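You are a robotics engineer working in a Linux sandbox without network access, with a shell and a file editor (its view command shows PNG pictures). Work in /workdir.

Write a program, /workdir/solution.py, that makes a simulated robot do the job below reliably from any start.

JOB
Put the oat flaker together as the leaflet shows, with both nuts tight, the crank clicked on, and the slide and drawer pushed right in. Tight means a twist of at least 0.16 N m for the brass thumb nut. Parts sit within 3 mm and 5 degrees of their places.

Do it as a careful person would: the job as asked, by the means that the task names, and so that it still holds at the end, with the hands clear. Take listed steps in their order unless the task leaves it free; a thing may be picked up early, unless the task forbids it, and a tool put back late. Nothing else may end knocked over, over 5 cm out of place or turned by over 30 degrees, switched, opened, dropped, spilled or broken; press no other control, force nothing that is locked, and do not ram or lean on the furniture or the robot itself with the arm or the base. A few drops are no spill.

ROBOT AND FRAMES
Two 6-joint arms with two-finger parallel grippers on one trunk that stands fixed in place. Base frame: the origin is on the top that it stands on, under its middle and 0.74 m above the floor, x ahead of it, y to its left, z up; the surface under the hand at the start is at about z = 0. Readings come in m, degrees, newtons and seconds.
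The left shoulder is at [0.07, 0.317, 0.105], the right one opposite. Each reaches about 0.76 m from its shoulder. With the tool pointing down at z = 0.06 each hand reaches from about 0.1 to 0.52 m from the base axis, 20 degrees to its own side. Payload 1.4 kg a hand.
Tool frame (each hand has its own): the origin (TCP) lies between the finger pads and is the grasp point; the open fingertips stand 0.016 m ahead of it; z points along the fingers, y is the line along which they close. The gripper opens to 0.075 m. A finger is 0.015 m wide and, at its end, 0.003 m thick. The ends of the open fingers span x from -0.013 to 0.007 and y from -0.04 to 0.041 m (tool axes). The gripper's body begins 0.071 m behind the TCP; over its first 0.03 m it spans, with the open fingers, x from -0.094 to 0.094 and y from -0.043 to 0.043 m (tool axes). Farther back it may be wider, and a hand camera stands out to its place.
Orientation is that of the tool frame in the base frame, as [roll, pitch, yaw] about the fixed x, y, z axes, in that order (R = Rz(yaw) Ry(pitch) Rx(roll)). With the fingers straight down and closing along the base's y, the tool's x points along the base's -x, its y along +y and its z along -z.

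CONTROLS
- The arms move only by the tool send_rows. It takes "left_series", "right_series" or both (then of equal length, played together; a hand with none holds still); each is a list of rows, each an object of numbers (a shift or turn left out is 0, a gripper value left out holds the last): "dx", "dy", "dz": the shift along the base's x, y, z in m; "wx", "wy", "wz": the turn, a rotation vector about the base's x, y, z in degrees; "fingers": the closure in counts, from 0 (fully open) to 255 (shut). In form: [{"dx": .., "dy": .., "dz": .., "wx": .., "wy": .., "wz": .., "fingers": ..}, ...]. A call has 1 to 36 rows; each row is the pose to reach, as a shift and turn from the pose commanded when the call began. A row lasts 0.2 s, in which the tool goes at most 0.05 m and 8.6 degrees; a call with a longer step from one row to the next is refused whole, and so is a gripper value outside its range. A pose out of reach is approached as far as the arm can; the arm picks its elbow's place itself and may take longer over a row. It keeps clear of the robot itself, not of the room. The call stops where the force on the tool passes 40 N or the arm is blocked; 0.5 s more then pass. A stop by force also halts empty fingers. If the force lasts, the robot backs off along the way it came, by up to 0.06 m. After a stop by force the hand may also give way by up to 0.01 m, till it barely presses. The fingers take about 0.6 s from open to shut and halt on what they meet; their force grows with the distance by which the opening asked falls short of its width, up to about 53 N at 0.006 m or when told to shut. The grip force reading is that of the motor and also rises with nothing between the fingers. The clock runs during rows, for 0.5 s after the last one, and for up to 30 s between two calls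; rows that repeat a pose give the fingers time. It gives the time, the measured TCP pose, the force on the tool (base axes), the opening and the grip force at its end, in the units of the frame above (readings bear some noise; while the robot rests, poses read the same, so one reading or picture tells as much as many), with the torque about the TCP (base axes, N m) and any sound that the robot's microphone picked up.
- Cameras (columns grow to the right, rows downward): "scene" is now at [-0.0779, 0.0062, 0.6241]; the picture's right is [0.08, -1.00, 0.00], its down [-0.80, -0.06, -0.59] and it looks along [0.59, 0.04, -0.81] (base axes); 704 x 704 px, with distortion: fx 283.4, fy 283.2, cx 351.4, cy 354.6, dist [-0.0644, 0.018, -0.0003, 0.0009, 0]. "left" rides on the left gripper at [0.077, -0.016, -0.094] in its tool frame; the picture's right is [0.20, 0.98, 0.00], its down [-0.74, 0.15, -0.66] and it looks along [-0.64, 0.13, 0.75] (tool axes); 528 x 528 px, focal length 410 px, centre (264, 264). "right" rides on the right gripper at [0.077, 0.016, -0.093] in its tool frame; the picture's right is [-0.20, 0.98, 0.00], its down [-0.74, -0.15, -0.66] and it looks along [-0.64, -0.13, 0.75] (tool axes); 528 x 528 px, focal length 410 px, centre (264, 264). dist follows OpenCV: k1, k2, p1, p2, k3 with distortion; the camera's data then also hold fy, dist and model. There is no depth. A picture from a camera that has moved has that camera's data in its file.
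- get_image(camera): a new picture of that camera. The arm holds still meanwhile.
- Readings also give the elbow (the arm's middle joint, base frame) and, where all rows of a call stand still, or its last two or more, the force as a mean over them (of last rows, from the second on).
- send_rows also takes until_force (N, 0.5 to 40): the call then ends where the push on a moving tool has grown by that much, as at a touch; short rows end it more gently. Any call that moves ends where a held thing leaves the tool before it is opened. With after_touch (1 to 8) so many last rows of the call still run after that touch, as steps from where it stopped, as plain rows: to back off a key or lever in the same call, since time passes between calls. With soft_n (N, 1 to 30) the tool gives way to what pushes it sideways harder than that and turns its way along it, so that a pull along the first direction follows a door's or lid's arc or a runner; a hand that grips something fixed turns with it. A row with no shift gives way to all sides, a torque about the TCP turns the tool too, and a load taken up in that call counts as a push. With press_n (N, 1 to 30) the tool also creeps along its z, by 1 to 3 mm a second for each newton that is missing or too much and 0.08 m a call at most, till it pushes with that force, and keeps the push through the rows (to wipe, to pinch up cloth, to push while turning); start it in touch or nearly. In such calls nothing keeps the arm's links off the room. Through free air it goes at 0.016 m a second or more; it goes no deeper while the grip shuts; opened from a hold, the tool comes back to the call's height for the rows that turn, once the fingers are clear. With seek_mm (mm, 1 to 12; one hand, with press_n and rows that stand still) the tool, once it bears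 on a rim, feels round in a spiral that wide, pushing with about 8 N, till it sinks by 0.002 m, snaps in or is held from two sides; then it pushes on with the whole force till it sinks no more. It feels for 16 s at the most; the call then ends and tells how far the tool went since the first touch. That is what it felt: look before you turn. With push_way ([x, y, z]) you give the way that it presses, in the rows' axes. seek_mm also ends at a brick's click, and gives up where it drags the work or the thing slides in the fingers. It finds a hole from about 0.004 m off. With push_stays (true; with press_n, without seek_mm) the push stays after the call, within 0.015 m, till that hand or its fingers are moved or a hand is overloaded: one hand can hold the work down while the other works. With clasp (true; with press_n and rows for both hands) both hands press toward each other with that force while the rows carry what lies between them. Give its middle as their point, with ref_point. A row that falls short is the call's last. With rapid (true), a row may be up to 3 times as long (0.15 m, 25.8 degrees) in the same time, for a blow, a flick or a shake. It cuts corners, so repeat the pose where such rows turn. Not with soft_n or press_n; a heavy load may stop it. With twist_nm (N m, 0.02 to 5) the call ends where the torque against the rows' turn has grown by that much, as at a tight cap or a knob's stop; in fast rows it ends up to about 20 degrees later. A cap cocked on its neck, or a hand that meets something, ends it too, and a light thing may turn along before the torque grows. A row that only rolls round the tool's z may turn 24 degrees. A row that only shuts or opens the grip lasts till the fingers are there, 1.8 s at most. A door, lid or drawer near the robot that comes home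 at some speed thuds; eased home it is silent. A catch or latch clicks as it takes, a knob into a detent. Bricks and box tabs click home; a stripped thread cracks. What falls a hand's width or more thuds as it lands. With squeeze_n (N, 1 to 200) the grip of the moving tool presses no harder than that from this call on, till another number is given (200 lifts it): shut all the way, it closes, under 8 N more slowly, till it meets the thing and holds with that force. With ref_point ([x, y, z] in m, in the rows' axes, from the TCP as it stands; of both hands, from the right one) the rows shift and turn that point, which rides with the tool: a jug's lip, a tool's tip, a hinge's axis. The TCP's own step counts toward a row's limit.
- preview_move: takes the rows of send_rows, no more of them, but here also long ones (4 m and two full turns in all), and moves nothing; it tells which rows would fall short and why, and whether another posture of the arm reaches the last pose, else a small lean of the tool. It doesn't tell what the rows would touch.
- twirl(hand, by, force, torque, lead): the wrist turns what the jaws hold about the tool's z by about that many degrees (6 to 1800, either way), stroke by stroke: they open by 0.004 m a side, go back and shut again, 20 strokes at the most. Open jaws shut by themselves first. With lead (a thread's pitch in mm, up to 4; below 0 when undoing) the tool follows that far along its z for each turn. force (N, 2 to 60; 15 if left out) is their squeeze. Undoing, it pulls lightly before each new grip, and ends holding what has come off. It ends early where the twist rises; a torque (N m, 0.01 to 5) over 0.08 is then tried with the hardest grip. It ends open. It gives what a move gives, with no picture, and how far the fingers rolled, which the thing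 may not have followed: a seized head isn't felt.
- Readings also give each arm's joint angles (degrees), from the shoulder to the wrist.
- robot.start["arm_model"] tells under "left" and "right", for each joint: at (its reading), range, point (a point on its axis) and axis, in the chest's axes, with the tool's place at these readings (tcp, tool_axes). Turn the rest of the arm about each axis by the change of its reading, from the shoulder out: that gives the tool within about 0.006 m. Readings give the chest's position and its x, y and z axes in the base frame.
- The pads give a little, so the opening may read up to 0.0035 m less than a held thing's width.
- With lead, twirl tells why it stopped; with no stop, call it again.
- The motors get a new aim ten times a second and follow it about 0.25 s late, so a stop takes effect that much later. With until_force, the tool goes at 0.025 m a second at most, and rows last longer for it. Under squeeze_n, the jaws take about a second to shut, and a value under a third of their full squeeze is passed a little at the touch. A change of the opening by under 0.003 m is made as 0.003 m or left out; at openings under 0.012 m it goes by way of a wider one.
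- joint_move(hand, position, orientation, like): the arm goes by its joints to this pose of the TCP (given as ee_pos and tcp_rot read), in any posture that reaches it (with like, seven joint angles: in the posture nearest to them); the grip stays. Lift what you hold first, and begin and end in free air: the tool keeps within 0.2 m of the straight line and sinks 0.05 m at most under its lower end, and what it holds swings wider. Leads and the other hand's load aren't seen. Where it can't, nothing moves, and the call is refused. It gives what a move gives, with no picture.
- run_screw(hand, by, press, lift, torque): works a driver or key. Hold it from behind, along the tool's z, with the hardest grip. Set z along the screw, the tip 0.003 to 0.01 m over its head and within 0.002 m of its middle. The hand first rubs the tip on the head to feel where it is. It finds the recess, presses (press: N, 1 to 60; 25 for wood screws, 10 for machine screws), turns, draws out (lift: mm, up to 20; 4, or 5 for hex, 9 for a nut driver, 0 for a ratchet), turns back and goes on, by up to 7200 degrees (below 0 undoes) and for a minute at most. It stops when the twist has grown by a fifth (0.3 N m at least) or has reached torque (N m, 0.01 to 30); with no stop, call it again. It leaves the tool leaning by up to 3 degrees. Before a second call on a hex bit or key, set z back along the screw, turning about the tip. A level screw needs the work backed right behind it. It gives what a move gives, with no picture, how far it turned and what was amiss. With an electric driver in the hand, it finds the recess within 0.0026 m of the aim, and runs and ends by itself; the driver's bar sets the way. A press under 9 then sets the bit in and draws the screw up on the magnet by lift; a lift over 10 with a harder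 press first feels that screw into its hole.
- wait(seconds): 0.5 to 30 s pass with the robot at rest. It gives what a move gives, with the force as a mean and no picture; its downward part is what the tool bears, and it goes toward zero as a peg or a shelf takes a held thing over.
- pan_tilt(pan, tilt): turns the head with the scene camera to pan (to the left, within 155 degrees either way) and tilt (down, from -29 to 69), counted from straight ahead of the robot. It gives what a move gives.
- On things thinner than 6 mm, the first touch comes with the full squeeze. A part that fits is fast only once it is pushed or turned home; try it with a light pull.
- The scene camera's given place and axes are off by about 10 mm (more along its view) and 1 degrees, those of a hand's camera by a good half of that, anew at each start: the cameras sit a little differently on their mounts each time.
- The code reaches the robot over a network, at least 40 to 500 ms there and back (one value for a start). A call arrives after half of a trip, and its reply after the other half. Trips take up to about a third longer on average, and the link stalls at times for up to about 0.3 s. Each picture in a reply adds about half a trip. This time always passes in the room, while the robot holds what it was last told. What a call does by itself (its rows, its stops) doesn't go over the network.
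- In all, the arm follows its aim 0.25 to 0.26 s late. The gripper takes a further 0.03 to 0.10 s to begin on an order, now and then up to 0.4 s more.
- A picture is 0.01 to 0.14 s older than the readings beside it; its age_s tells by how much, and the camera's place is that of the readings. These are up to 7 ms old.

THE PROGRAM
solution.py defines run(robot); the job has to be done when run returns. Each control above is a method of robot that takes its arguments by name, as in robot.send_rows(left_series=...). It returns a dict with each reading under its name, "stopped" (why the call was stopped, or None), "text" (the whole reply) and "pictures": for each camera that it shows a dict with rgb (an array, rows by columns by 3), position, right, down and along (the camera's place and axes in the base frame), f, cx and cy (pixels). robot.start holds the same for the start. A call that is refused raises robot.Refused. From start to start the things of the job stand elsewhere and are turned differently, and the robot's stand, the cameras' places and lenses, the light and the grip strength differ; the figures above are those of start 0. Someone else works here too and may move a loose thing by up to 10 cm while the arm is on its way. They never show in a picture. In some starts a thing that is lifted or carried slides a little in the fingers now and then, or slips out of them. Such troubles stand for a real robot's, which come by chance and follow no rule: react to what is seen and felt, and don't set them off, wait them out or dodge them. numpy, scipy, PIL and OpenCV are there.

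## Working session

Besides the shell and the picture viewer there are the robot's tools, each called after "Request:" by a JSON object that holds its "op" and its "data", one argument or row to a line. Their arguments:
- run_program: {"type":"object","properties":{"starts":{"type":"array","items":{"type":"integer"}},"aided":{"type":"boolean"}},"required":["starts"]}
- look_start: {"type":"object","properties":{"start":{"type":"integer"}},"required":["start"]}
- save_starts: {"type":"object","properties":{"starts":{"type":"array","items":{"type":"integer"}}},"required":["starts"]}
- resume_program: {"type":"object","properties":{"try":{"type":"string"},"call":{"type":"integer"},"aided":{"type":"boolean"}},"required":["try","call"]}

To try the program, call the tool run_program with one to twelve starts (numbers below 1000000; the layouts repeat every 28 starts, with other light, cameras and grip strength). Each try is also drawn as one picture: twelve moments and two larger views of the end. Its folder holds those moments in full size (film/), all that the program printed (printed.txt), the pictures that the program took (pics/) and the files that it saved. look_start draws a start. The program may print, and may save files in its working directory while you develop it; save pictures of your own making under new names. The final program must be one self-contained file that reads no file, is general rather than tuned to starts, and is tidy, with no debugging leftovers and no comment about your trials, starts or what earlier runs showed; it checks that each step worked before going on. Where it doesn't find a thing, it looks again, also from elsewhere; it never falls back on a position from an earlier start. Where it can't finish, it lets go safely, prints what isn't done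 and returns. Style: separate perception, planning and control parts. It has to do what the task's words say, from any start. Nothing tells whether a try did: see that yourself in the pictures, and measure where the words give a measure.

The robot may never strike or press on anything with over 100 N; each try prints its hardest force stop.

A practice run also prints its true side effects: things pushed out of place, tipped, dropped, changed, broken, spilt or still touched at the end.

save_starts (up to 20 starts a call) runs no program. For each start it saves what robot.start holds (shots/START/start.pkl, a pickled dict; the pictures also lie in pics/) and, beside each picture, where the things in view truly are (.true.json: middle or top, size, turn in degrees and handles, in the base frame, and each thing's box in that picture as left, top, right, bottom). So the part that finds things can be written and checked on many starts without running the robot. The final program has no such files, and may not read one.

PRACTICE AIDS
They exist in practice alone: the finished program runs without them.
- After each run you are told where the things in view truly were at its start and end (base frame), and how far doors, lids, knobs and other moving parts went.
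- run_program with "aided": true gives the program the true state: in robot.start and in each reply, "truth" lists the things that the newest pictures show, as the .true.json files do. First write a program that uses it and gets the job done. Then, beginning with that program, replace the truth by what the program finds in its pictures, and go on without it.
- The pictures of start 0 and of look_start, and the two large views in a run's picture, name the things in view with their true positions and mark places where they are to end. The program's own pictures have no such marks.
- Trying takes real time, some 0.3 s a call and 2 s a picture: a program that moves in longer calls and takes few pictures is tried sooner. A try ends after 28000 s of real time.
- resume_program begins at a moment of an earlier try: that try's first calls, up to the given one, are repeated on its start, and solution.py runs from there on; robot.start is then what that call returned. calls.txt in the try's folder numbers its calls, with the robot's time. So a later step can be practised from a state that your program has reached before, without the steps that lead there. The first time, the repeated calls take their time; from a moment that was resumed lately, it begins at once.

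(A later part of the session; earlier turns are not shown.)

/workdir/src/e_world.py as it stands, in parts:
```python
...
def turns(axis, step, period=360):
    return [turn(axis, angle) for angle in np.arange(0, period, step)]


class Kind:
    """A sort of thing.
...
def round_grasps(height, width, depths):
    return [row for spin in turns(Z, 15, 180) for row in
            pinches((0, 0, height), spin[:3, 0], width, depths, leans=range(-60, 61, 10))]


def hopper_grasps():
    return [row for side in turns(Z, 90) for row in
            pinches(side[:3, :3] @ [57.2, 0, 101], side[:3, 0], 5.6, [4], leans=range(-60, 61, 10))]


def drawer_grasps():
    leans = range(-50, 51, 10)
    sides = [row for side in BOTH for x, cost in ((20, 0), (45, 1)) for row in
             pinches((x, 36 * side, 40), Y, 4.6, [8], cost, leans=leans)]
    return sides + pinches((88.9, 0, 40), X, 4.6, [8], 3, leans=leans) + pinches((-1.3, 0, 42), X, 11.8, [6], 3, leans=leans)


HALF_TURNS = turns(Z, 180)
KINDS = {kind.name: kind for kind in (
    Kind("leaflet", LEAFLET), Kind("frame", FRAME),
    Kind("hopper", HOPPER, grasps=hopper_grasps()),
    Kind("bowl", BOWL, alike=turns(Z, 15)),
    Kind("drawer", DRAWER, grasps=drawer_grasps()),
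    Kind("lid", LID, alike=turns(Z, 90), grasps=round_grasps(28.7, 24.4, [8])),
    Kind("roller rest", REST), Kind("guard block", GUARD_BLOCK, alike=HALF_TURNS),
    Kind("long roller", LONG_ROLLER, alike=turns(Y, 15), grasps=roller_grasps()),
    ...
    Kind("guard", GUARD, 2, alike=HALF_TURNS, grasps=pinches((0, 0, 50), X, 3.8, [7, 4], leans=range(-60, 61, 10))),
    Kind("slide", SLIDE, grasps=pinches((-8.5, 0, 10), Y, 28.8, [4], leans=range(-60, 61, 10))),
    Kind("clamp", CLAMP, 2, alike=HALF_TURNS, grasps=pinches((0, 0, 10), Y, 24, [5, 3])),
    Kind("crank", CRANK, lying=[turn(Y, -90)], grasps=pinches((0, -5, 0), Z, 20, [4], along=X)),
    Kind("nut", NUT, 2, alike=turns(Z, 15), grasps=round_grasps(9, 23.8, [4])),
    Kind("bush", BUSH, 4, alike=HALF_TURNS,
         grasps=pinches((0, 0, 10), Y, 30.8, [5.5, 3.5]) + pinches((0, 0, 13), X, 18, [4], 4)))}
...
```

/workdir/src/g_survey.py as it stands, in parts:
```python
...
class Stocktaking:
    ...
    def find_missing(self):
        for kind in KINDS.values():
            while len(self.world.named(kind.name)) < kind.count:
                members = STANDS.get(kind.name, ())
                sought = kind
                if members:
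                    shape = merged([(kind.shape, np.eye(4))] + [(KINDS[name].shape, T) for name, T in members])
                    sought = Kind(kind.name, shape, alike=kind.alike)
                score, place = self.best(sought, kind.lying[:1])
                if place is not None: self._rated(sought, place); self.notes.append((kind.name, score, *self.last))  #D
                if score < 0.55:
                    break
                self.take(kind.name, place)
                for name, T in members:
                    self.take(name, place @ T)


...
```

```bash
cd /workdir && cat src/h_planning.py src/i_control.py
```

```text
# =====================================================================================
# Planning: room around the arms, paths, places to look from, grasps
# =====================================================================================

LINK_RADII = np.array([0.05, 0.055, 0.045, 0.045, 0.045, 0.045])


def link_points(links):
    shoulder, elbow, pitch, wrist = links.transpose(1, 0, 2)
    return np.stack([(shoulder + elbow) / 2, elbow, (2 * elbow + pitch) / 3, (elbow + 2 * pitch) / 3, pitch, wrist], 1)


def placed_points(poses, spheres):
    return np.einsum("nij,sj->nsi", poses[:, :3, :3], spheres[:, :3]) + poses[:, None, :3, 3]


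class Space:
    """The room that one arm has: the table, all things but the skipped ones, and the other arm."""

    FAR = 0.06

    def __init__(self, world, arm, skip=(), alone=False):
        self.arm, self.kin = arm, arm.kin
        self.bodies = [(thing.shape, inverse(thing.pose), thing.middle) for thing in world.things
                       if thing.holder is not arm and thing not in skip]
        other = world.other(arm)
        T, links = other.kin.chain(other.joints)
        feet = [(*a.kin.mount[:2, 3], z, 0.06) for a in world.arms for z in (0.02, 0.09)]
        spheres = other.spheres()
        self.balls = np.array(feet) if alone else np.vstack([
            feet, np.c_[link_points(links)[0], LINK_RADII], np.c_[placed_points(T, spheres)[0], spheres[:, 3]][spheres[:, 3] > 0.003]])

    def distance(self, points, radii):
        """The least gap for each row of spheres."""
        flat, radii = points.reshape(-1, 3), np.tile(radii, len(points))
        gap = np.minimum(flat[:, 2] - radii, self.FAR)
        tree = cKDTree(flat, balanced_tree=False, compact_nodes=False)
        for shape, back, middle in self.bodies:
            near = np.array(tree.query_ball_point(middle, shape.radius + 2 * self.FAR), int)
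            local = apply(back, flat[near])
            beyond = np.maximum(np.maximum(shape.low - local, local - shape.high), 0)
            close = np.sqrt((beyond * beyond).sum(1)) - radii[near] < gap[near]
            near = near[close]
            gap[near] = np.minimum(gap[near], shape.distance(local[close]) - radii[near])
        low, high = flat.min(0) - 2 * self.FAR, flat.max(0) + 2 * self.FAR
        for ball in self.balls[((self.balls[:, :3] > low - 0.06) & (self.balls[:, :3] < high + 0.06)).all(1)]:
            away = flat - ball[:3]
            gap = np.minimum(gap, np.sqrt((away * away).sum(1)) - radii - ball[3])
        return gap.reshape(len(points), -1).min(1)

    def hand_room(self, poses, spheres):
        return self.distance(placed_points(np.asarray(poses).reshape(-1, 4, 4), spheres), spheres[:, 3])

    def room(self, joints, spheres):
        """The least gap that the arm, with these spheres for its hand, has at each row of joints."""
        T, links = self.kin.chain(joints)
        hand, arm = placed_points(T, spheres), link_points(links)
        gap = self.distance(np.concatenate([hand, arm[:, 1:]], 1), np.r_[spheres[:, 3], LINK_RADII[1:]])
        for centre in (arm[:, 0], arm[:, 1]):
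            gap = np.minimum(gap, (np.linalg.norm(hand - centre[:, None], axis=2) - spheres[:, 3] - 0.05).min(1))
        return gap


class PathPlanner:
    """Finds joint paths for one arm, whose hand and load are given as spheres in the tool frame."""

    def __init__(self, space, spheres):
        self.space, self.kin, self.spheres = space, space.kin, spheres
        self.random = np.random.default_rng(0)

    def room(self, joints):
        return self.space.room(joints, self.spheres)

    @staticmethod
    def _line(a, b):
        return a + (b - a) * np.linspace(0, 1, int(np.abs((b - a) * [1, 1, 1, 0.7, 0.6, 0.4]).max() / 1.5) + 2)[:, None]

    def path(self, start, goal, margin):
        """Joint rows from start to goal that keep the margin, save where they leave and arrive."""
        ends = np.array([start, goal])
        end_room = self.room(ends) - 0.003
        end_tips = self.kin.chain(ends)[0][:, :3, 3]

        def free(a, b):
            rows = self._line(a, b)
            away = np.linalg.norm(self.kin.chain(rows)[0][:, None, :3, 3] - end_tips, axis=2)
            needed = np.minimum(margin, (end_room + 0.2 * away).min(1))
            return all((self.room(rows[part]) >= needed[part]).all() for part in (slice(1, None, 5), slice(None)))

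        if free(start, goal):
            return self._line(start, goal)
        route = self._shortest([start, goal] + self._via_points(start, goal, margin), free)
        return None if route is None else np.vstack([self._line(a, b) for a, b in zip(route, route[1:])])

    def _via_points(self, start, goal, margin):
        found = []
        for q in (start, goal):
            T = self.kin.tool_pose(q)
            backed = [T @ shift(z=-d) for d in (0.04, 0.08)] + [lifted(T, d) for d in (0.03, 0.06, 0.1)]
            joints, slack = self.kin.solve(backed + [shift(x=-d) @ T for d in (0.03, 0.06)])
            found += list(joints[slack > 0])
        for part in np.linspace(0, 1, 5):
            q = start + part * (goal - start)
            found += [q - [0, up, bend, 0, 0, 0] for up, bend in ((8, 8), (15, 5), (5, 20), (20, 25), (35, 10), (25, -15))]
            found += list(q + self.random.normal([0, -12, -12, 0, 0, 0], [15, 15, 15, 15, 10, 10], (5, 6)))
        found = np.clip(found, self.kin.low + 2, self.kin.high - 2)
        found[:, 2] = np.maximum(found[:, 2], 32)
        return list(found[self.room(found) > margin / 2])

    @staticmethod
    def _shortest(nodes, free):
        """Cheapest route from node 0 to node 1; edges are only tested when a route needs them."""
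        nodes = np.array(nodes)
        cost = np.linalg.norm((nodes[:, None] - nodes) * [1, 1, 1, 0.6, 0.6, 0.4], axis=2) + 5
        tested = set()
        for _ in range(300):
            total, before = dijkstra(cost, indices=0, return_predecessors=True)
            if not np.isfinite(total[1]):
                return None
            route = [1]
            while route[-1] != 0:
                route.append(before[route[-1]])
            for edge in zip(route, route[1:]):
                if edge not in tested and not free(nodes[edge[0]], nodes[edge[1]]):
                    cost[edge] = cost[edge[::-1]] = 0
                    break
                tested.update((edge, edge[::-1]))
            else:
                return nodes[route[::-1]]
        return None


VIEW_TURNS = np.array([turn(Z, yaw) @ turn(Y, -pitch) @ turn(X, lean) @ FINGERS_DOWN for yaw in range(-180, 180, 15)
                       for pitch in range(-30, 61, 10) for lean in range(-45, 46, 15)])


def viewpoints(world, arm, target, distance, elevation, azimuth=None, room=0.02, skip=(), limit=3):
    """Tool poses from which the hand's camera sees the target, the best first.

    The camera should look down by the elevation and, if one is given, toward the azimuth.
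    """
    ranges = distance * np.array([1.0, 1.15, 1.35])
    poses = np.repeat(VIEW_TURNS, len(ranges), axis=0)
    ranges = np.tile(ranges, len(VIEW_TURNS))
    sight = poses[:, :3, :3] @ arm.camera[:3, :3] @ unit([0, -0.17, 1])
    eyes = target - sight * ranges[:, None]
    poses[:, :3, 3] = eyes - poses[:, :3, :3] @ arm.camera[:3, 3]
    q, slack = arm.kin.solve(poses)
    cost = np.abs(np.degrees(np.arcsin(-sight[:, 2])) - elevation) + 60 * (ranges / distance - 1)
    cost += 0.04 * np.abs(q - arm.joints).sum(1) + 0.1 * np.abs(q[:, 4] - 90)
    if azimuth is not None:
        cost += 0.7 * np.abs(wrap(np.degrees(np.arctan2(sight[:, 1], sight[:, 0])) - azimuth))
    order = np.flatnonzero(slack > 3)
    order = order[np.argsort(cost[order])]
    space, spheres, found = Space(world, arm), arm.spheres(), []
    hiding = Space(world, arm, skip, alone=True)
    for batch in np.array_split(order, max(1, len(order) // 25)):
        if len(batch) == 0 or len(found) >= limit:
            break
        batch = batch[space.room(q[batch], spheres) > room]
        for i in batch:
            line = eyes[i] + np.linspace(0, 0.88, 25)[:, None] * (target - eyes[i])
            if len(found) < limit and hiding.distance(line[None], np.zeros(len(line)))[0] > 0.004:
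                found.append(poses[i])
    return found


def paced(kin, joints, room):
    """Thins a dense joint path out to rows of one time step each, shorter where there is little room."""
    poses = kin.chain(joints)[0]
    moves = np.diff(poses[:, :3, 3], axis=0)
    turned = Rotation.from_matrix(poses[1:, :3, :3] @ poses[:-1, :3, :3].transpose(0, 2, 1)).magnitude()
    lengths = np.maximum(np.linalg.norm(moves, axis=1), 0.33 * turned)
    time = np.r_[0, np.cumsum(lengths / np.clip(0.012 + 0.9 * np.minimum(room[1:], room[:-1]), 0.012, 0.044) + 1e-9)]
    ticks = np.linspace(0, time[-1], int(time[-1]) + 2)[1:]
    return np.stack([np.interp(ticks, time, column) for column in joints.T], 1)


class Stop:
    """A pose of a thing where it is taken or left.

    way is the shift that takes it, or the hand, clear of there; gap is how far each finger opens; the
    hand must also be able to hold the thing in the poses of the route.
    """

    def __init__(self, place, way, gap, route=()):
        self.place, self.way, self.gap = place, np.asarray(way, float), gap
        self.route = [pose(way) @ place, *route]


Move = collections.namedtuple("Move", "arm grasp source target")


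def table_stop(thing, place):
    height = np.ptp(apply(place, thing.shape.corners)[:, 2])
    return Stop(place, Z * (0.012 + min(height, 0.022)), 0.006)


class Grasping:
    """Rates the grasps of one thing, for one arm."""

    def __init__(self, world, arm, thing):
        self.arm, self.kind = arm, thing.kind
        self.space = Space(world, arm, [thing], alone=True)
        self.known = {}

    def costs(self, stop):
        """What each grasp costs at a stop, as far as is known; infinite where it cannot be done."""
        if stop not in self.known:
            tools = stop.place @ self.kind.grasps
            q, slack = self.arm.kin.solve(tools)
            camera = tools[:, 2] @ self.arm.nominal_camera[:, 3]
            able = (slack > 2.5) & (camera > 0.022)
            for place in stop.route:
                slack[able] = np.minimum(slack[able], self.arm.kin.solve(place @ self.kind.grasps[able])[1])
                able &= slack > 2.5
            lean = np.degrees(np.arccos(np.clip(-tools[:, 2, 2], -1, 1)))
            cost = self.kind.costs / 2 + 0.3 * np.maximum(10 - slack, 0) + 0.02 * np.abs(q[:, 4] - 90) + 0.03 * lean
            self.known[stop] = np.where(able, cost, np.inf), set()
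        return self.known[stop][0]

    def check(self, stop, grasp):
        """Adds the cost for want of room to one grasp; tells whether that was still to do."""
        costs, checked = self.known[stop]
        if grasp in checked:
            return False
        checked.add(grasp)
        tool = stop.place @ self.kind.grasps[grasp]
        joints = self.arm.kin.solve([pose(stop.way * part) @ tool for part in (0, 0.3, 0.6, 1)])[0]
        room = self.space.room(joints, self.arm.spheres(self.kind.widths[grasp] + 2 * stop.gap)).min()
        costs[grasp] += np.inf if room < 0.0005 else 1500 * max(0.003 - room, 0) + 150 * max(0.01 - room, 0)
        return True


def cheapest_moves(graspings, source, targets, halts=(), limit=np.inf):
    """The cheapest chain of moves from the source to a target, by way of halts on the table; or None."""
    stops = [source, *halts, *targets]
    first_target, size = 1 + len(halts), len(graspings[0].kind.grasps)

    def row(k):
        return np.concatenate([grasping.costs(stops[k]) for grasping in graspings])

    costs = np.array([row(k) for k in range(len(stops))])
    links = np.array([(costs + costs[k]).min(1) for k in range(len(stops))]) + 10
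    for _ in range(1200):
        total, before = dijkstra(np.where(np.arange(len(stops))[:, None] < first_target, links, np.inf),
                                 indices=0, return_predecessors=True)
        chain = [first_target + int(np.argmin(total[first_target:]))]
        if not total[chain[0]] < limit:
            return None
        while chain[0] != 0:
            chain.insert(0, before[chain[0]])
        moves, changed = [], set()
        for a, b in zip(chain, chain[1:]):
            which, grasp = divmod(int(np.argmin(costs[a] + costs[b])), size)
            moves.append(Move(graspings[which].arm, grasp, stops[a], stops[b]))
            changed.update(k for k in (a, b) if graspings[which].check(stops[k], grasp))
        if not changed:
            return moves
        for k in changed:
            costs[k] = row(k)
            links[k] = links[:, k] = (costs + costs[k]).min(1) + 10
    return None


def free_spots(world, thing, count=6):
    """Points on the table, within easy reach and apart from each other, where a thing has room."""
    spots = np.array([(x, y, 0.0) for x in np.arange(0.14, 0.47, 0.02) for y in np.arange(-0.5, 0.51, 0.02)])
    others = [other for other in world.things if other is not thing]
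    room = np.min([np.min([other.shape.distance(apply(inverse(other.pose), spots + [0, 0, z])) for other in others], 0)
                   for z in (0.005, 0.05, 0.1)], axis=0) - thing.shape.radius
    reach = np.array([np.linalg.norm(spots - arm.kin.mount[:3, 3], axis=1) for arm in world.arms])
    merit = np.minimum(room, 0.08) - 0.5 * np.abs(reach.min(0) - 0.3) + 0.03 * (reach.max(0) < 0.42)
    merit[(room < 0.012) | (reach.min(0) < 0.2)] = -np.inf
    chosen = []
    while len(chosen) < count and np.isfinite(merit.max()):
        chosen.append(spots[np.argmax(merit)])
        merit[np.linalg.norm(spots - chosen[-1], axis=1) < 0.1] = -np.inf
    return chosen


def plan_moves(world, thing, targets):
    """Moves that bring a loose thing to one of the targets, setting it down on the way if need be."""
    graspings = [Grasping(world, arm, thing) for arm in world.arms]
    source = table_stop(thing, thing.place)
    moves = cheapest_moves(graspings, source, targets, limit=26)
    if moves is None:
        period = 360 / len([T for T in thing.kind.alike if T[2, 2] > 0.999])
        halts = []
        for spot, yaw in itertools.product(free_spots(world, thing), np.arange(0, period, 22.5)):
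            place = turn(Z, yaw) @ thing.kind.lying
            halts.append(table_stop(thing, pose(spot - apply(place, thing.shape.middle) * [1, 1, 0]) @ place))
        moves = cheapest_moves(graspings, source, targets, halts)
    return moves
# =====================================================================================
# Control: one arm, with its friction and its errors made up for
# =====================================================================================


class Trouble(Exception):
    """A step has failed; it may be worth trying again."""


class Arm:
    """Poses here are where the tool truly is, as far as the cameras have shown."""

    FRICTION = np.array([0.36, 0.38, 0.48, 0.33, 0.33, 0.31])
    BACKLASH = np.array([0.13, 0.02, 0.0, 0.0, 0.0, 0.02])
    STIFFNESS = np.array([80, 80, 80, 10, 10, 10.0])
    FULL_OPENING = 0.075

    def __init__(self, robot, side):
        self.robot, self.side = robot, side
        self.nominal = Kinematics(robot.start["arm_model"][side])
        self.kin = Kinematics(self.nominal.description, Kinematics.USUAL_ERRORS)
        self.heading, self.bias, self.trim, self.correction = np.zeros((4, 6))
        self.note(robot.start)
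        self.nominal_camera = self.camera = inverse(self.read_pose) @ camera_pose(robot.start["pictures"][side])
        self.command, self.aim, self.adrift = self.read_pose, self.joints, True

    def note(self, reply):
        rotation = Rotation.from_euler("xyz", reply[self.side + "_tcp_rot"], degrees=True).as_matrix()
        self.read_pose = pose(reply[self.side + "_ee_pos"], rotation)
        self.force = np.array(reply[self.side + "_ft_force"])
        self.torque = np.array(reply[self.side + "_wrist_torque"])
        self.opening, self.reply = reply[self.side + "_width"], reply

    @property
    def joints(self):
        return self.nominal.solve(self.read_pose)[0][0] - self.BACKLASH * self.heading

    @property
    def pose(self):
        return displaced(self.kin.tool_pose(self.joints), self.correction)

    @property
    def goal(self):
        """The pose that the arm was last sent to."""
        return displaced(self.kin.tool_pose(self.aim), self.correction)

    def spheres(self, opening=None):
        opening = self.opening if opening is None else min(opening, self.FULL_OPENING)
        return hand_spheres(int(round(opening / MM)), int(self.nominal_camera[1, 3] / MM))

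    def joints_for(self, poses):
        joints, slack = self.kin.solve([displaced(T, -self.correction) for T in poses])
        if slack.min() < -1:
            raise Trouble("the %s arm cannot reach" % self.side)
        return joints

    def bracing(self, joints, force, point):
        """By how much the joints' commands must lead for a point of the tool to push with a force."""
        places = self.kin.chain(joints + np.vstack([np.zeros(6), 0.01 * np.eye(6)]))[0] @ np.r_[point, 1]
        levers = (places[1:, :3] - places[0, :3]) / np.radians(0.01)
        return np.degrees(levers @ force / self.STIFFNESS)

    def _commands(self, joints, leads):
        ahead = []
        for q, lead in zip(joints, leads):
            self.heading = np.clip(self.heading + (q - self.aim) / 0.12, -1, 1)
            self.aim = q
            ahead.append(q + self.FRICTION * self.heading + self.bias + self.trim + lead)
        commands = [self.command]
        for T in self.nominal.chain(ahead)[0]:
            commands += between(commands[-1], T, 0.049, 8.4)
        return commands[1:]

    def play(self, joints, opening=None, forces=None, point=(0, 0, 0), **options):
        """Leads the arm through rows of joints, pushing with the forces; gives the reason if it was stopped."""
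        leads = np.zeros((len(joints), 6))
        if forces is not None:
            leads = [self.bracing(q, f, point) for q, f in zip(joints, np.broadcast_to(forces, (len(joints), 3)))]
        commands = self._commands(joints, leads)
        grip = {} if opening is None else {"fingers": float(np.clip(255 * (1 - opening / self.FULL_OPENING), 0, 255))}
        for first in range(0, len(commands), 36):
            part = commands[first:first + 36]
            rows = [dict(zip(("dx", "dy", "dz", "wx", "wy", "wz"), map(float, difference(self.command, T))), **grip)
                    for T in part]
            self.note(self.robot.send_rows(**{self.side + "_series": rows}, **options))
            self.command = part[-1]
            short = self.reply.get(self.side + " hand out of reach, approached as far as the arm can")
            if self.reply["stopped"] or short:
                self.take_reading_as_command()
                self.adrift = True
                return self.reply["stopped"] or short
        return None

    def take_reading_as_command(self):
        self.heading, self.trim = np.zeros((2, 6))
        self.command, self.aim = self.read_pose, self.joints

    def anchor(self):
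        """In free air, names the commanded pose outright, since a stopped call leaves it in doubt."""
        angles = Rotation.from_matrix(self.command[:3, :3]).as_euler("xyz", degrees=True)
        try:
            self.note(self.robot.joint_move(hand=self.side, position=self.command[:3, 3].tolist(), orientation=angles.tolist(),
                                            like=list(self.reply[self.side + "_joint angles"])))
            self.adrift = False
        except self.robot.Refused:
            pass

    def through(self, poses, **options):
        return self.play(self.joints_for(poses), **options)

    def line(self, T, step=0.02, **options):
        return self.through(between(self.goal, T, step, 300 * step), **options)

    def fingers(self, opening, **options):
        return self.play([self.aim], opening, **options)

    def settle(self, T, tolerance=0.0015):
        """Moves to a pose in free air, and makes up for most of what the joints fall short."""
        self.line(T)
        for _ in range(2):
            if norm(difference(self.pose, T) * [1, 1, 1, 0.002, 0.002, 0.002]) < tolerance:
                break
            self.trim += 0.6 * (self.aim - self.joints)
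            self.play([self.aim])
```

```bash
cd /workdir && cat src/j_skills.py dev/harness.py dev/exp1.py dev/exp2.py dev/inv.py dev/ov.py
```

```text
# =====================================================================================
# Control: looking, travelling, picking up and putting down
# =====================================================================================


ASIDE, BEHIND = (80, -25, 105, 60, 90, 0), (135, 20, 60, 80, 90, 0)


class Skills:
    """What the two arms can do with one thing at a time."""

    def __init__(self, robot):
        self.robot = robot
        self.left, self.right = self.arms = Arm(robot, "left"), Arm(robot, "right")
        self.world = World(self.arms)
        self.cameras = Cameras(robot, self.world)
        self.margin, self.busy = 0.04, set()

    # ---- travelling ----

    def carried_spheres(self, arm, opening=None):
        spheres, load = arm.spheres(max(arm.opening, opening or 0)), self.world.load(arm)
        spheres = spheres[(spheres[:, 3] > 0.0055) | (spheres[:, 2] > 0.012) | (np.abs(spheres[:, 2]) < 0.003)]
        if load is None:
            return spheres
        return np.vstack([spheres, np.c_[apply(load.grip, load.shape.spheres[:, :3]), load.shape.spheres[:, 3]]])

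    def path(self, arm, joints, opening=None):
        planner = PathPlanner(Space(self.world, arm), self.carried_spheres(arm, opening))
        for margin in (self.margin, self.margin / 2):
            rows = planner.path(arm.aim, joints, margin)
            if rows is not None:
                return paced(arm.kin, rows, planner.room(rows))
        return None

    def travel_joints(self, arm, joints, opening=None):
        rows = self.path(arm, joints, opening)
        if rows is None:
            raise Trouble("no free way for the %s arm" % arm.side)
        arm.bias, arm.trim = arm.bias + 0.25 * arm.trim, np.zeros(6)
        stopped = arm.play(rows, opening)
        if stopped:
            raise Trouble("the %s arm was stopped: %s" % (arm.side, stopped))
        if arm.adrift:
            arm.anchor()

    def travel(self, arm, T, opening=None):
        """Takes a hand to a pose through free air; the other arm makes room unless it has a part to play."""
        other = self.world.other(arm)
        if other not in self.busy:
            self.park(other)
        if norm(difference(arm.goal, T) * [1, 1, 1, 0.003, 0.003, 0.003]) > 0.12:
            arm.correction = np.zeros(6)
        self.travel_joints(arm, arm.joints_for([T])[0], opening)

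    def park(self, arm, postures=(ASIDE, BEHIND)):
        """Folds an arm away into the first of the postures, unless it is in one of them."""
        postures = [np.array(posture, float) * [1 if arm is self.left else -1, 1, 1, 1, 1, 1] for posture in postures]
        if all(np.abs(arm.aim - joints).max() > 3 for joints in postures):
            arm.correction = np.zeros(6)
            self.travel_joints(arm, postures[0])

    def rise(self):
        """Draws both hands up and back from where they begin, before anything is known of the table."""
        for arm in self.arms:
            arm.play(np.linspace(arm.aim, np.r_[arm.aim[0], ASIDE[1:]], 12)[1:], Arm.FULL_OPENING)
            self.park(arm, [BEHIND])

    def look(self, arm, target, distance, elevation, azimuth=None, skip=()):
        """A picture of the target by a hand's camera, or None if that hand has no view of it."""
        opening = None if self.world.load(arm) else Arm.FULL_OPENING
        for T in viewpoints(self.world, arm, target, distance, elevation, azimuth, self.margin, skip):
            try:
                self.travel(arm, T, opening)
            except Trouble:
                continue
            return self.cameras.of_hand(arm)
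        return None

    # ---- calibrating ----

    def calibrate(self):
        """Looks at the frame from several sides with each hand, to learn where the hands truly are."""
        calibration, frame = Calibration(self.world), self.world.frame
        for arm, side in zip(self.arms, BOTH):
            self.margin, mounted = 0.04, 0.0
            for distance, elevation, azimuth in ((0.26, 35, 45), (0.2, 25, 80), (0.2, 55, 120), (0.2, 15, 15),
                                                 (0.3, 55, 70), (0.17, 25, 45), (0.2, 50, 0)):
                picture = self.look(arm, apply(frame.place, [0, 0, 0.09]), distance, elevation, -side * azimuth, [frame])
                if picture is None:
                    continue
                if mounted < 0.85:
                    mounted, arm.camera = max((mounted, arm.camera), camera_on_hand(arm, picture), key=lambda p: p[0])
                    picture = self.cameras.of_hand(arm)
                spreads = np.array([0.008] * 3 + [2.5] * 3)
                support, T = find_anyhow(picture, FRAME, inverse(picture.pose) @ frame.place, spreads, 90)
                if support > 0.55:
                    calibration.add(arm, T)
                    self.margin = 0.025
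            if len(calibration.sightings[arm]) < 3:
                raise Trouble("the %s hand cannot make out the frame" % arm.side)
        self.margin = 0.02

    # ---- picking up ----

    def nearer_arms(self, point):
        return sorted(self.arms, key=lambda arm: norm(arm.kin.mount[:3, 3] - point))

    def locate(self, thing, reach=0.03):
        """Looks at a loose thing from nearby and fixes its pose."""
        period = 360 / len([T for T in thing.kind.alike if T[2, 2] > 0.999])
        for arm in self.nearer_arms(thing.middle):
            picture = self.look(arm, thing.middle, 0.14 + 1.5 * thing.shape.radius, 50, skip=[thing])
            if picture is None:
                continue
            found = find_on_table(self.world, picture, thing, np.arange(0, period, 7.5), reach)
            show(found, "locate " + thing.kind.name)
            if found and found.support[thing] > 0.5:
                found.accept()
                return True
        return False

    def pick(self, thing, move):
        arm, kind = move.arm, thing.kind
        grasp, width = kind.grasps[move.grasp], kind.widths[move.grasp]
        opening = width + 2 * move.source.gap
        self.travel(arm, pose(move.source.way) @ thing.pose @ grasp, opening)
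        found = Adjustment(self.world, [self.cameras.of_hand(arm)], {thing: ON_TABLE}, reaches=(24, 10, 5, 3, 2, 2))
        show(found, "before grasp")
        found.accept()
        arm.settle(pose(move.source.way / 2) @ thing.pose @ grasp)
        arm.settle(thing.pose @ grasp)
        log("at grasp", difference(arm.pose, thing.pose @ grasp) * U, arm.force)
        arm.fingers(0, squeeze_n=kind.squeeze)
        log("closed", arm.opening, arm.squeeze, arm.force)
        grip = inverse(arm.pose) @ thing.pose
        grip[1, 3] = inverse(grasp)[1, 3]
        thing.holder, thing.grip = arm, grip
        arm.line(pose(move.source.way) @ arm.goal)
        held = Adjustment(self.world, [self.cameras.of_hand(arm)], {thing: IN_HAND})
        show(held, "held")
        held.accept()

    def let_go(self, thing, move):
        arm = move.arm
        thing.place, thing.holder = thing.pose, None
        arm.fingers(arm.opening + 2 * move.target.gap + 0.001)
        arm.line(pose(move.target.way) @ arm.goal)

    def put_down(self, thing, move):
        arm, place = move.arm, move.target.place
        self.travel(arm, move.target.route[0] @ inverse(thing.grip))
        arm.line(lifted(place, -0.001) @ inverse(thing.grip), step=0.01)
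        self.let_go(thing, move)
        thing.place = place

    def sight(self, thing, name=""):
        """Fixes where a held thing is, against the frame."""
        seen = Adjustment(self.world, [self.cameras.of_hand(thing.holder)], {thing: IN_HAND / 2}, [self.world.frame])
        show(seen, "sight " + name)
        seen.accept()
"""development only: loads src, logs, checkpoints, overlays"""
import os
os.environ['OMP_NUM_THREADS']=os.environ['OPENBLAS_NUM_THREADS']='1'
import glob, pickle, time, sys, json, traceback, io
for _f in sorted(glob.glob('/workdir/src/*.py')): exec(compile(open(_f).read(),_f,'exec'))
cv2.setNumThreads(1)
np.set_printoptions(precision=2,suppress=True,linewidth=170)
_log=open('log.txt','a',buffering=1); T0=time.time(); U=np.array([1e3,1e3,1e3,1,1,1])
class Spy:
    def __init__(s,robot,n=0): s._r=robot; s.start=robot.start; s.n=n; s.Refused=robot.Refused; s.t=0; s.truth={}; s.keep(robot.start)
    def keep(s,r):
        s.t=r.get('t',s.t)
        if r.get('truth'): s.last_truth=r['truth']
    def __getattr__(s,name):
        f=getattr(s._r,name)
        def g(**k):
            r=f(**k); s.n+=1; s.keep(r); s.last=r
            extra={a:b for a,b in k.items() if 'series' not in a and a!='camera'}
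            if r.get('stopped') or 'out of reach' in r.get('text','') or 'sound' in r.get('text','').lower() or VERBOSE and extra: log('  call',name,extra,'stopped:',r.get('stopped'),'|',' / '.join(l for l in r['text'].split('\n') if not l.startswith(('left_','right_','chest','head','t:','truth','left joints','right joints')))[:500])
            return r
        return g
SPY=None; VERBOSE=False
def log(*a):
    print('[%d %.0fs r%.0f c%.0f]'%(SPY.n,SPY.t,time.time()-T0,time.process_time()) if SPY else '',*a,file=_log)
def overlay(items,size=None,gamma=0.75):
    pic=items[0][0]; pts=[pic.project(apply(T,sh.points[visible_edges(pic,sh,T,o)])) for _,sh,T,o in items]
    k=1.5; box=np.array([0,0,pic.size])
    if size and len(pts[0]):
        lo,hi=pts[0].min(0),pts[0].max(0); w=max((hi-lo).max()*1.5+30,160); box=np.array([*((lo+hi)/2-w/2),w]); k=size/w
    n=size or int(box[2]*k); M=np.array([[k,0,-box[0]*k],[0,k,-box[1]*k]])
    im=(255*(np.clip(cv2.warpAffine(pic.rgb,M,(n,n),flags=cv2.INTER_CUBIC),0,255)/255)**gamma).astype(np.uint8)
    for P,c in zip(pts,[(0,255,0),(0,255,255),(255,255,0),(255,0,255)]*9):
        for p in (P-box[:2])*k: cv2.circle(im,(int(p[0]*8),int(p[1]*8)),6,c,-1,cv2.LINE_AA,3)
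    return im[::-1,::-1].copy() if pic.size==528 else im
def show(adj,name,size=None):
    items=adj.fit.items
    for i,pic in enumerate(dict.fromkeys(it[0] for it in items)):
        cv2.imwrite('o%04d_%s%s.jpg'%(SPY.n,name.replace(' ','_'),'_b'*i),overlay([it for it in items if it[0] is pic],size)[...,::-1])
    log('  fit',name,' '.join('%s %.2f/%d'%(t.kind.name,adj.support[t],adj.count[t]) for t in adj.things),'x',(adj.fit.x.reshape(-1,6)*U).round(1).tolist())
class _P(pickle.Pickler):
    def persistent_id(s,o):
        if isinstance(o,Spy): return ('robot',)
        if isinstance(o,Kind) and KINDS.get(o.name) is o: return ('kind',o.name)
        if isinstance(o,Shape):
            for k in KINDS.values():
                if k.shape is o: return ('shape',k.name)
        if isinstance(o,type) and globals().get(o.__name__) is o and o.__module__ not in sys.builtin_module_names and o.__name__ in OWN: return ('class',o.__name__)
class _U(pickle.Unpickler):
    def persistent_load(s,p): return {'robot':lambda:SPY,'kind':lambda:KINDS[p[1]],'shape':lambda:KINDS[p[1]].shape,'class':lambda:globals()[p[1]]}[p[0]]()
import re
OWN={m for _f in glob.glob('/workdir/src/*.py') for m in re.findall(r'^class (\w+)',open(_f).read(),re.M)}
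def checkpoint(job,name=''):
    with open('ck%04d.pkl'%SPY.n,'wb') as f: _P(f).dump(job)
    log('CHECKPOINT',name)
def restore(path):
    SPY.n=int(path[-8:-4]); return _U(open(path,'rb')).load()
def start_number(): return int(re.findall(r'start(\d+)',os.getcwd())[0])
def spy(robot):
    global SPY; SPY=Spy(robot); return SPY
NAMES={'bronze bush':'bush','long roller':'long roller','short roller':'short roller','clear guard':'guard','bearing clamp':'clamp','oat hopper':'hopper','feed slide':'slide','hopper lid':'lid','flake drawer':'drawer','brass thumb nut':'nut','flaker crank':'crank'}
def truth_in_frame(job,name):
    F=inverse(job.world.frame.place)
    return [((apply(F,t['centre'])*1e3).round(1).tolist(),round(t['yaw']),t['tilt']) for t in getattr(SPY,'last_truth',[]) if NAMES.get(t['name'])==name]
exec(open('/workdir/dev/harness.py').read())
def run(robot):
    robot=spy(robot); s=Skills(robot); w=s.world
    F=pickle.load(open('/workdir/dev/frames.pkl','rb'))[start_number()%28]
    w.frame=w.add('frame',flat_pose(*F[:2,3],yaw_of(F)))
    w.things+=[obstacle(np.eye(4),(540,800),(130,620),(0,290)),obstacle(np.eye(4),(800,900),(-900,900),(0,900)),obstacle(np.eye(4),(420,700),(-400,150),(0,120)),obstacle(np.eye(4),(100,700),(-600,600),(0,60))]
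    try:
        s.rise(); log('risen',[a.aim-a.joints for a in s.arms],[a.adrift for a in s.arms])
        pics=[]
        for pan in (35,-35,0):
            r=robot.pan_tilt(pan=pan,tilt=54); pics.append(robot.get_image(camera='scene'))
        log(list(r.keys()))
        pickle.dump(pics,open('scene.pkl','wb'))
        s.calibrate(); log('frame',w.frame.place[:2,3]*1e3,yaw_of(w.frame.place)); [log(a.kin.errors*np.r_[[1]*6,U,U,1,1,1]) for a in s.arms]
        s.park(s.right); del w.things[-2:]
        checkpoint(s,'calibrated')
    except Exception: log(traceback.format_exc())
exec(open('/workdir/dev/harness.py').read())
VERBOSE=False
def from_truth(s,start):
    w=s.world; seen=json.load(open(glob.glob(f'/workdir/shots/{start%28}/pics/*scene*.true.json')[0]))['things']
    for t in seen:
        if t['name'] in NAMES:
            k=KINDS[NAMES[t['name']]]; T=turn(Z,t['yaw']+90)@k.lying; T[:2,3]+=t['centre'][:2]-apply(T,k.shape.middle)[:2]; w.add(k.name,shift(0,.008)@T)
def off(F,G,x=0,y=0,z=0,rx=0,ry=0,rz=0,pivot=(0,0,0)):
    c=G[:3,3]+F[:3,:3]@np.array(pivot)*MM
    return pose(c+F[:3,:3]@[x,y,z]*MM)@turn(F[:3,:3]@[rx,ry,rz],1)@pose(-c)@G
def fetch(s,th,targets):
    for _ in range(4):
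        s.locate(th); log(th.middle*1e3,yaw_of(th.place))
        ms=plan_moves(s.world,th,targets); log('moves',[(m.arm.side,m.grasp,(m.target.place@th.kind.grasps[m.grasp])[:3,2],m.target.place[:3,3]*1e3) for m in ms])
        s.pick(th,ms[0])
        if len(ms)==1: return ms[0]
        s.put_down(th,ms[0])
def run(robot):
    robot=spy(robot); s=restore('/workdir/runs/009_start1/ck0034.pkl'); w=s.world; from_truth(s,1)
    try:
        F=w.frame.place
        for n,(th,(sx,sy)) in enumerate(zip(w.named('bush'),((1,-1),(1,1),(-1,-1),(-1,1)))):
            goal=F@shift(sx*SLOT_X*MM,sy*STUD_Y*MM,SLOT_FLOOR*MM)
            m=fetch(s,th,[Stop(goal@T,Z*.034,.003) for T in th.kind.alike]); a=m.arm; G=m.target.place
            def P(x,z,tilt): return off(F,G,x=-x,z=22.5+z,ry=-tilt,pivot=(-8,0,0))@inverse(th.grip)
            s.travel(a,P(-2.5,10,9)); s.sight(th)
            for rep in range(4):
                a.settle(P(-2.5,3.5,9)); s.sight(th); log('hover',difference(P(-2.5,3.5,9),a.pose)*U)
                a.through([P(-2.5,0,9),P(-2.5,-2.5,9),P(-1,-3,9),P(1,-3.3,9),P(3,-3.6,9),P(3,-6,7),P(3,-8,4.5),P(2,-9,3)])
                log('entered',difference(G,th.pose)*U,a.force)
                if rep<3: a.line(P(0,4,3),step=.006)
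            a.through([P(0,-13,0),P(0,-18,0),P(0,-23,0),P(0,-25,0)]); log('home',difference(G,th.pose)*U,a.force)
            if n==0:
                for f in (3,6,12): a.play([a.aim]*2,forces=[0,0,-f]); log('press',f,difference(G,th.pose)*U,a.force,a.torque)
                a.play([a.aim])
            s.sight(th,'in'); log('home',difference(G,th.pose)*U,a.force)
            s.let_go(th,m); th.place=G
            adj=Adjustment(w,[s.cameras.of_hand(a)],{th:ANYHOW},[w.frame]); show(adj,'after'); adj.accept(); log('error',difference(G,th.pose)*U,truth_in_frame(s,'bush')); th.fitted=True
            checkpoint(s,'bush')
    except Exception: log(traceback.format_exc())
import os; os.chdir('/tmp')
exec(open('/workdir/dev/harness.py').read())
NAMES.update({'slotted block':'guard block'})
class R: pass
ims=[]; stats=collections.defaultdict(list)
for D in sorted(glob.glob('/workdir/runs/014_*')):
    st=int(D.split('start')[1]); rb=R(); rb.start=pickle.load(open(f'/workdir/shots/{st}/start.pkl','rb')); s=Skills(rb); w=s.world
    for a,sg in zip(s.arms,BOTH): a.read_pose=a.nominal.tool_pose(np.array(BEHIND)*[sg,1,1,1,1,1])
    r=pickle.load(open(D+'/scene.pkl','rb'))[2]; p=Picture(r['pictures']['scene']); t0=time.time()
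    k=Stocktaking(w,p); k.notes=[]; k.find_missing()
    out=[]
    for t in r['truth']:
        if t['name'] in NAMES:
            c=w.named(NAMES[t['name']])
            if not c: out.append('MISSING '+t['name']); continue
            th=min(c,key=lambda x:norm(x.middle-t['centre'])); d=norm((th.middle-t['centre'])[:2])*1e3; dy=wrap(yaw_of(th.place@inverse(th.kind.lying[0]))-t['yaw']-90,th.kind.yaws(th.kind.lying[0],1)[-1]+1)
            if d>25 or abs(dy)>12: out.append('%s %.0f %.0f'%(th.kind.name,d,dy))
    print(st,'%.1fs'%(time.time()-t0),'; '.join(out)[:200],'|',' '.join('%s %.2f'%n[:2] for n in k.notes if n[1]<.85)[:150])
    for n in k.notes: stats[n[0]].append([*n[1:4],*n[4]])
    im=overlay([(p,t.shape,k.back@t.pose,()) for t in w.things if t.kind.name!='obstacle'],gamma=.8); ims.append(cv2.resize(im[200:800,60:1000],None,fx=.8,fy=.8,interpolation=cv2.INTER_AREA))
for n,v in stats.items(): print(n,np.mean(v,0),np.std(v,0))
sel=[int(a) for a in sys.argv[1:]] or [0,3,4,6]
cv2.imwrite('/workdir/view/a.png',np.vstack([np.hstack([ims[i],ims[j]]) for i,j in zip(sel[::2],sel[1::2])])[...,::-1])
"""ov.py run cols size pattern... : sheet of overlays"""
import sys,glob,cv2,numpy as np,os
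run=sys.argv[1]; D=sorted(glob.glob('/workdir/runs/*/'))[-1] if run=='-' else sorted(glob.glob(f'/workdir/runs/{run}*/'))[0]
cols,size=int(sys.argv[2]),int(sys.argv[3]); ims=[]
for p in sys.argv[4:]:
    p,*box=p.split(':')
    for f in sorted(glob.glob(D+p+'*.jpg')+glob.glob(D+p+'*.png')):
        im=cv2.imread(f)
        if f.endswith(('left.png','right.png')): im=im[::-1,::-1]
        if box: x,y,w=[int(float(v)*im.shape[0]) for v in box[0].split(',')]; im=im[y:y+w,x:x+w]
        im=cv2.resize(im,(size,size),interpolation=cv2.INTER_AREA if size<im.shape[0] else cv2.INTER_CUBIC); cv2.putText(im,os.path.basename(f)[:-4],(4,16),0,.5,(0,255,255),1); ims.append(im)
ims=ims[:24]
while len(ims)%cols: ims.append(np.zeros_like(ims[0]))
cv2.imwrite('/workdir/view/a.png',np.vstack([np.hstack(ims[i:i+cols]) for i in range(0,len(ims),cols)]))
```

```bash
cd /workdir && python - <<'E'
import re
p='src/e_world.py'; s=open(p).read()
s=s.replace('''    Kind("leaflet", LEAFLET), Kind("frame", FRAME),
    Kind("hopper", HOPPER, grasps=hopper_grasps()),
    Kind("bowl", BOWL, alike=turns(Z, 15)),
    Kind("drawer", DRAWER, grasps=drawer_grasps()),
    Kind("lid", LID, alike=turns(Z, 90), grasps=round_grasps(28.7, 24.4, [8])),
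    Kind("roller rest", REST), Kind("guard block", GUARD_BLOCK, alike=HALF_TURNS),''','''    Kind("leaflet", LEAFLET, tint=(0.23, 0)), Kind("frame", FRAME, tint=(0.47, 0.21)),
    Kind("hopper", HOPPER, tint=(0.56, 0.24), grasps=hopper_grasps()),
    Kind("bowl", BOWL, tint=(0.2, -0.06), alike=turns(Z, 15)),
    Kind("drawer", DRAWER, tint=(0.54, 0.2), grasps=drawer_grasps()),
    Kind("lid", LID, tint=(0.54, 0.09), alike=turns(Z, 90), grasps=round_grasps(28.7, 24.4, [8])),
    Kind("roller rest", REST, tint=(0.25, -0.03)), Kind("guard block", GUARD_BLOCK, tint=(0.24, -0.02), alike=HALF_TURNS),''')
s=s.replace('Kind("slide", SLIDE, grasps','Kind("slide", SLIDE, tint=(0.21, -0.05), grasps').replace('Kind("clamp", CLAMP, 2, alike','Kind("clamp", CLAMP, 2, (0.22, -0.11), alike').replace('Kind("crank", CRANK, lying','Kind("crank", CRANK, tint=(0.42, -0.02), lying').replace('Kind("nut", NUT, 2, alike','Kind("nut", NUT, 2, (0.75, 0.56), alike').replace('Kind("bush", BUSH, 4, alike','Kind("bush", BUSH, 4, (1.04, 0.35), alike')
open(p,'w').write(s)
p='src/g_survey.py'; s=open(p).read()
s=s.replace('sought = Kind(kind.name, shape, alike=kind.alike)','sought = Kind(kind.name, shape, tint=kind.tint, alike=kind.alike)').replace('if score < 0.55:','if score < 0.42:')
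open(p,'w').write(s)
E
sed -i 's/^    print(st,/    print(st,w.table.ravel(),/' dev/inv.py; python dev/inv.py 0 2 3 6
```

```text
0 [ 0.05 -0.62  0.75  0.69] 4.4s bush 166 -40; long roller 10 90; short roller 10 90; nut 102 7 | leaflet 0.85 bowl 0.80 nut 0.63 bush 0.75
13 [ 0.05 -0.76  0.73  0.55] 4.7s bush 151 34; bush 29 -2; bush 26 1; long roller 546 105; short roller 534 -75; guard 201 -42; clamp 29 1; guard 182 -42; clamp 124 3; hopper 23 -180; slide 868 138; lid 755 -30; drawer 269 80; nut 80  | leaflet 0.53 bowl 0.73 lid 0.57 roller rest 0.48 guard block 0.38 guard 0.76 slide 0.67 clamp 0.77 bush 0.02
16 [ 0.05 -0.65  0.76  0.66] 4.3s bush 97 -39; bush 321 -46; bush 379 12; long roller 217 5; short roller 159 5; guard 593 49; guard 596 49; clamp 84 -35; hopper 16 -179; slide 776 -78; nut 359 7; nut 414 -6 | leaflet 0.57 roller rest 0.72 guard block 0.67 slide 0.66 clamp 0.71 nut 0.60 bush 0.83 bush 0.77 bush 0.37
17 [ 0.05 -0.65  0.77  0.65] 4.4s bush 105 -17; long roller 74 -89; short roller 53 -89; nut 101 -1 | leaflet 0.81 bowl 0.74 bush 0.83
2 [ 0.05 -0.68  0.76  0.63] 4.4s bush 215 -80; bush 191 -22; long roller 255 -157; short roller 355 23; guard 428 20; MISSING bearing clamp; guard 440 20; MISSING bearing clamp; slide 756 115; nut 235 -2; nut 334 -0 | leaflet 0.52 bowl 0.81 roller rest 0.71 guard block 0.69 clamp 0.08 bush 0.82 bush 0.81
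21 [ 0.05 -0.65  0.73  0.64] 4.3s long roller 13 89; short roller 15 89; hopper 17 178; crank 10 -91 | leaflet 0.56
25 [ 0.05 -0.63  0.77  0.7 ] 4.5s bush 240 -84; bush 140 -43; long roller 8 91; short roller 7 -89; hopper 5 -171; nut 171 -1; nut 196 7 | leaflet 0.78 bowl 0.74 bush 0.85 bush 0.76
4 [ 0.05 -0.58  0.78  0.77] 4.4s bush 27 -3; bush 139 71; long roller 26 89; short roller 25 89; clamp 28 -1; clamp 32 -2; nut 74 -0 | leaflet 0.76 bowl 0.72 crank 0.52
7 [ 0.05 -0.75  0.76  0.58] 4.5s bush 166 9; bush 115 8; long roller 67 -87; short roller 60 -87; nut 346 -3; nut 349 -2 | leaflet 0.80 bowl 0.72 nut 0.79
9 [ 0.05 -0.59  0.78  0.74] 4.5s long roller 68 -90; short roller 58 90; clamp 313 -16 | leaflet 0.69 bowl 0.75 clamp 0.74
leaflet [ 0.69  0.33  0.53  0.2  -0.03] [0.12 0.04 0.17 0.04 0.01]
frame [1.38 0.86 0.74 0.5  0.23] [0.07 0.03 0.08 0.02 0.01]
hopper [1.26 0.76 0.73 0.55 0.24] [0.17 0.11 0.05 0.04 0.01]
bowl [ 0.78  0.3   0.68  0.2  -0.06] [0.06 0.05 0.1  0.04 0.  ]
drawer [1.39 0.87 0.75 0.58 0.23] [0.13 0.06 0.12 0.03 0.03]
lid [1.22 0.78 0.64 0.57 0.12] [0.22 0.13 0.13 0.09 0.03]
roller rest [ 1.1   0.71  0.57  0.26 -0.02] [0.31 0.17 0.22 0.04 0.02]
guard block [ 1.15  0.75  0.59  0.23 -0.03] [0.38 0.23 0.23 0.05 0.04]
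slide [ 1.25  0.72  0.75  0.23 -0.07] [0.34 0.21 0.2  0.05 0.03]
clamp [ 1.21  0.7   0.78  0.33 -0.06] [0.36 0.15 0.17 0.17 0.1 ]
crank [ 1.14  0.66  0.69  0.5  -0.01] [0.21 0.13 0.12 0.04 0.01]
nut [1.1  0.69 0.72 0.94 0.44] [0.3  0.17 0.1  0.16 0.09]
bush [1.11 0.7  0.65 0.97 0.39] [0.31 0.14 0.13 0.21 0.12]
guard [0.84 0.53 0.52 0.44 0.06] [0.08 0.04 0.11 0.18 0.17]
```

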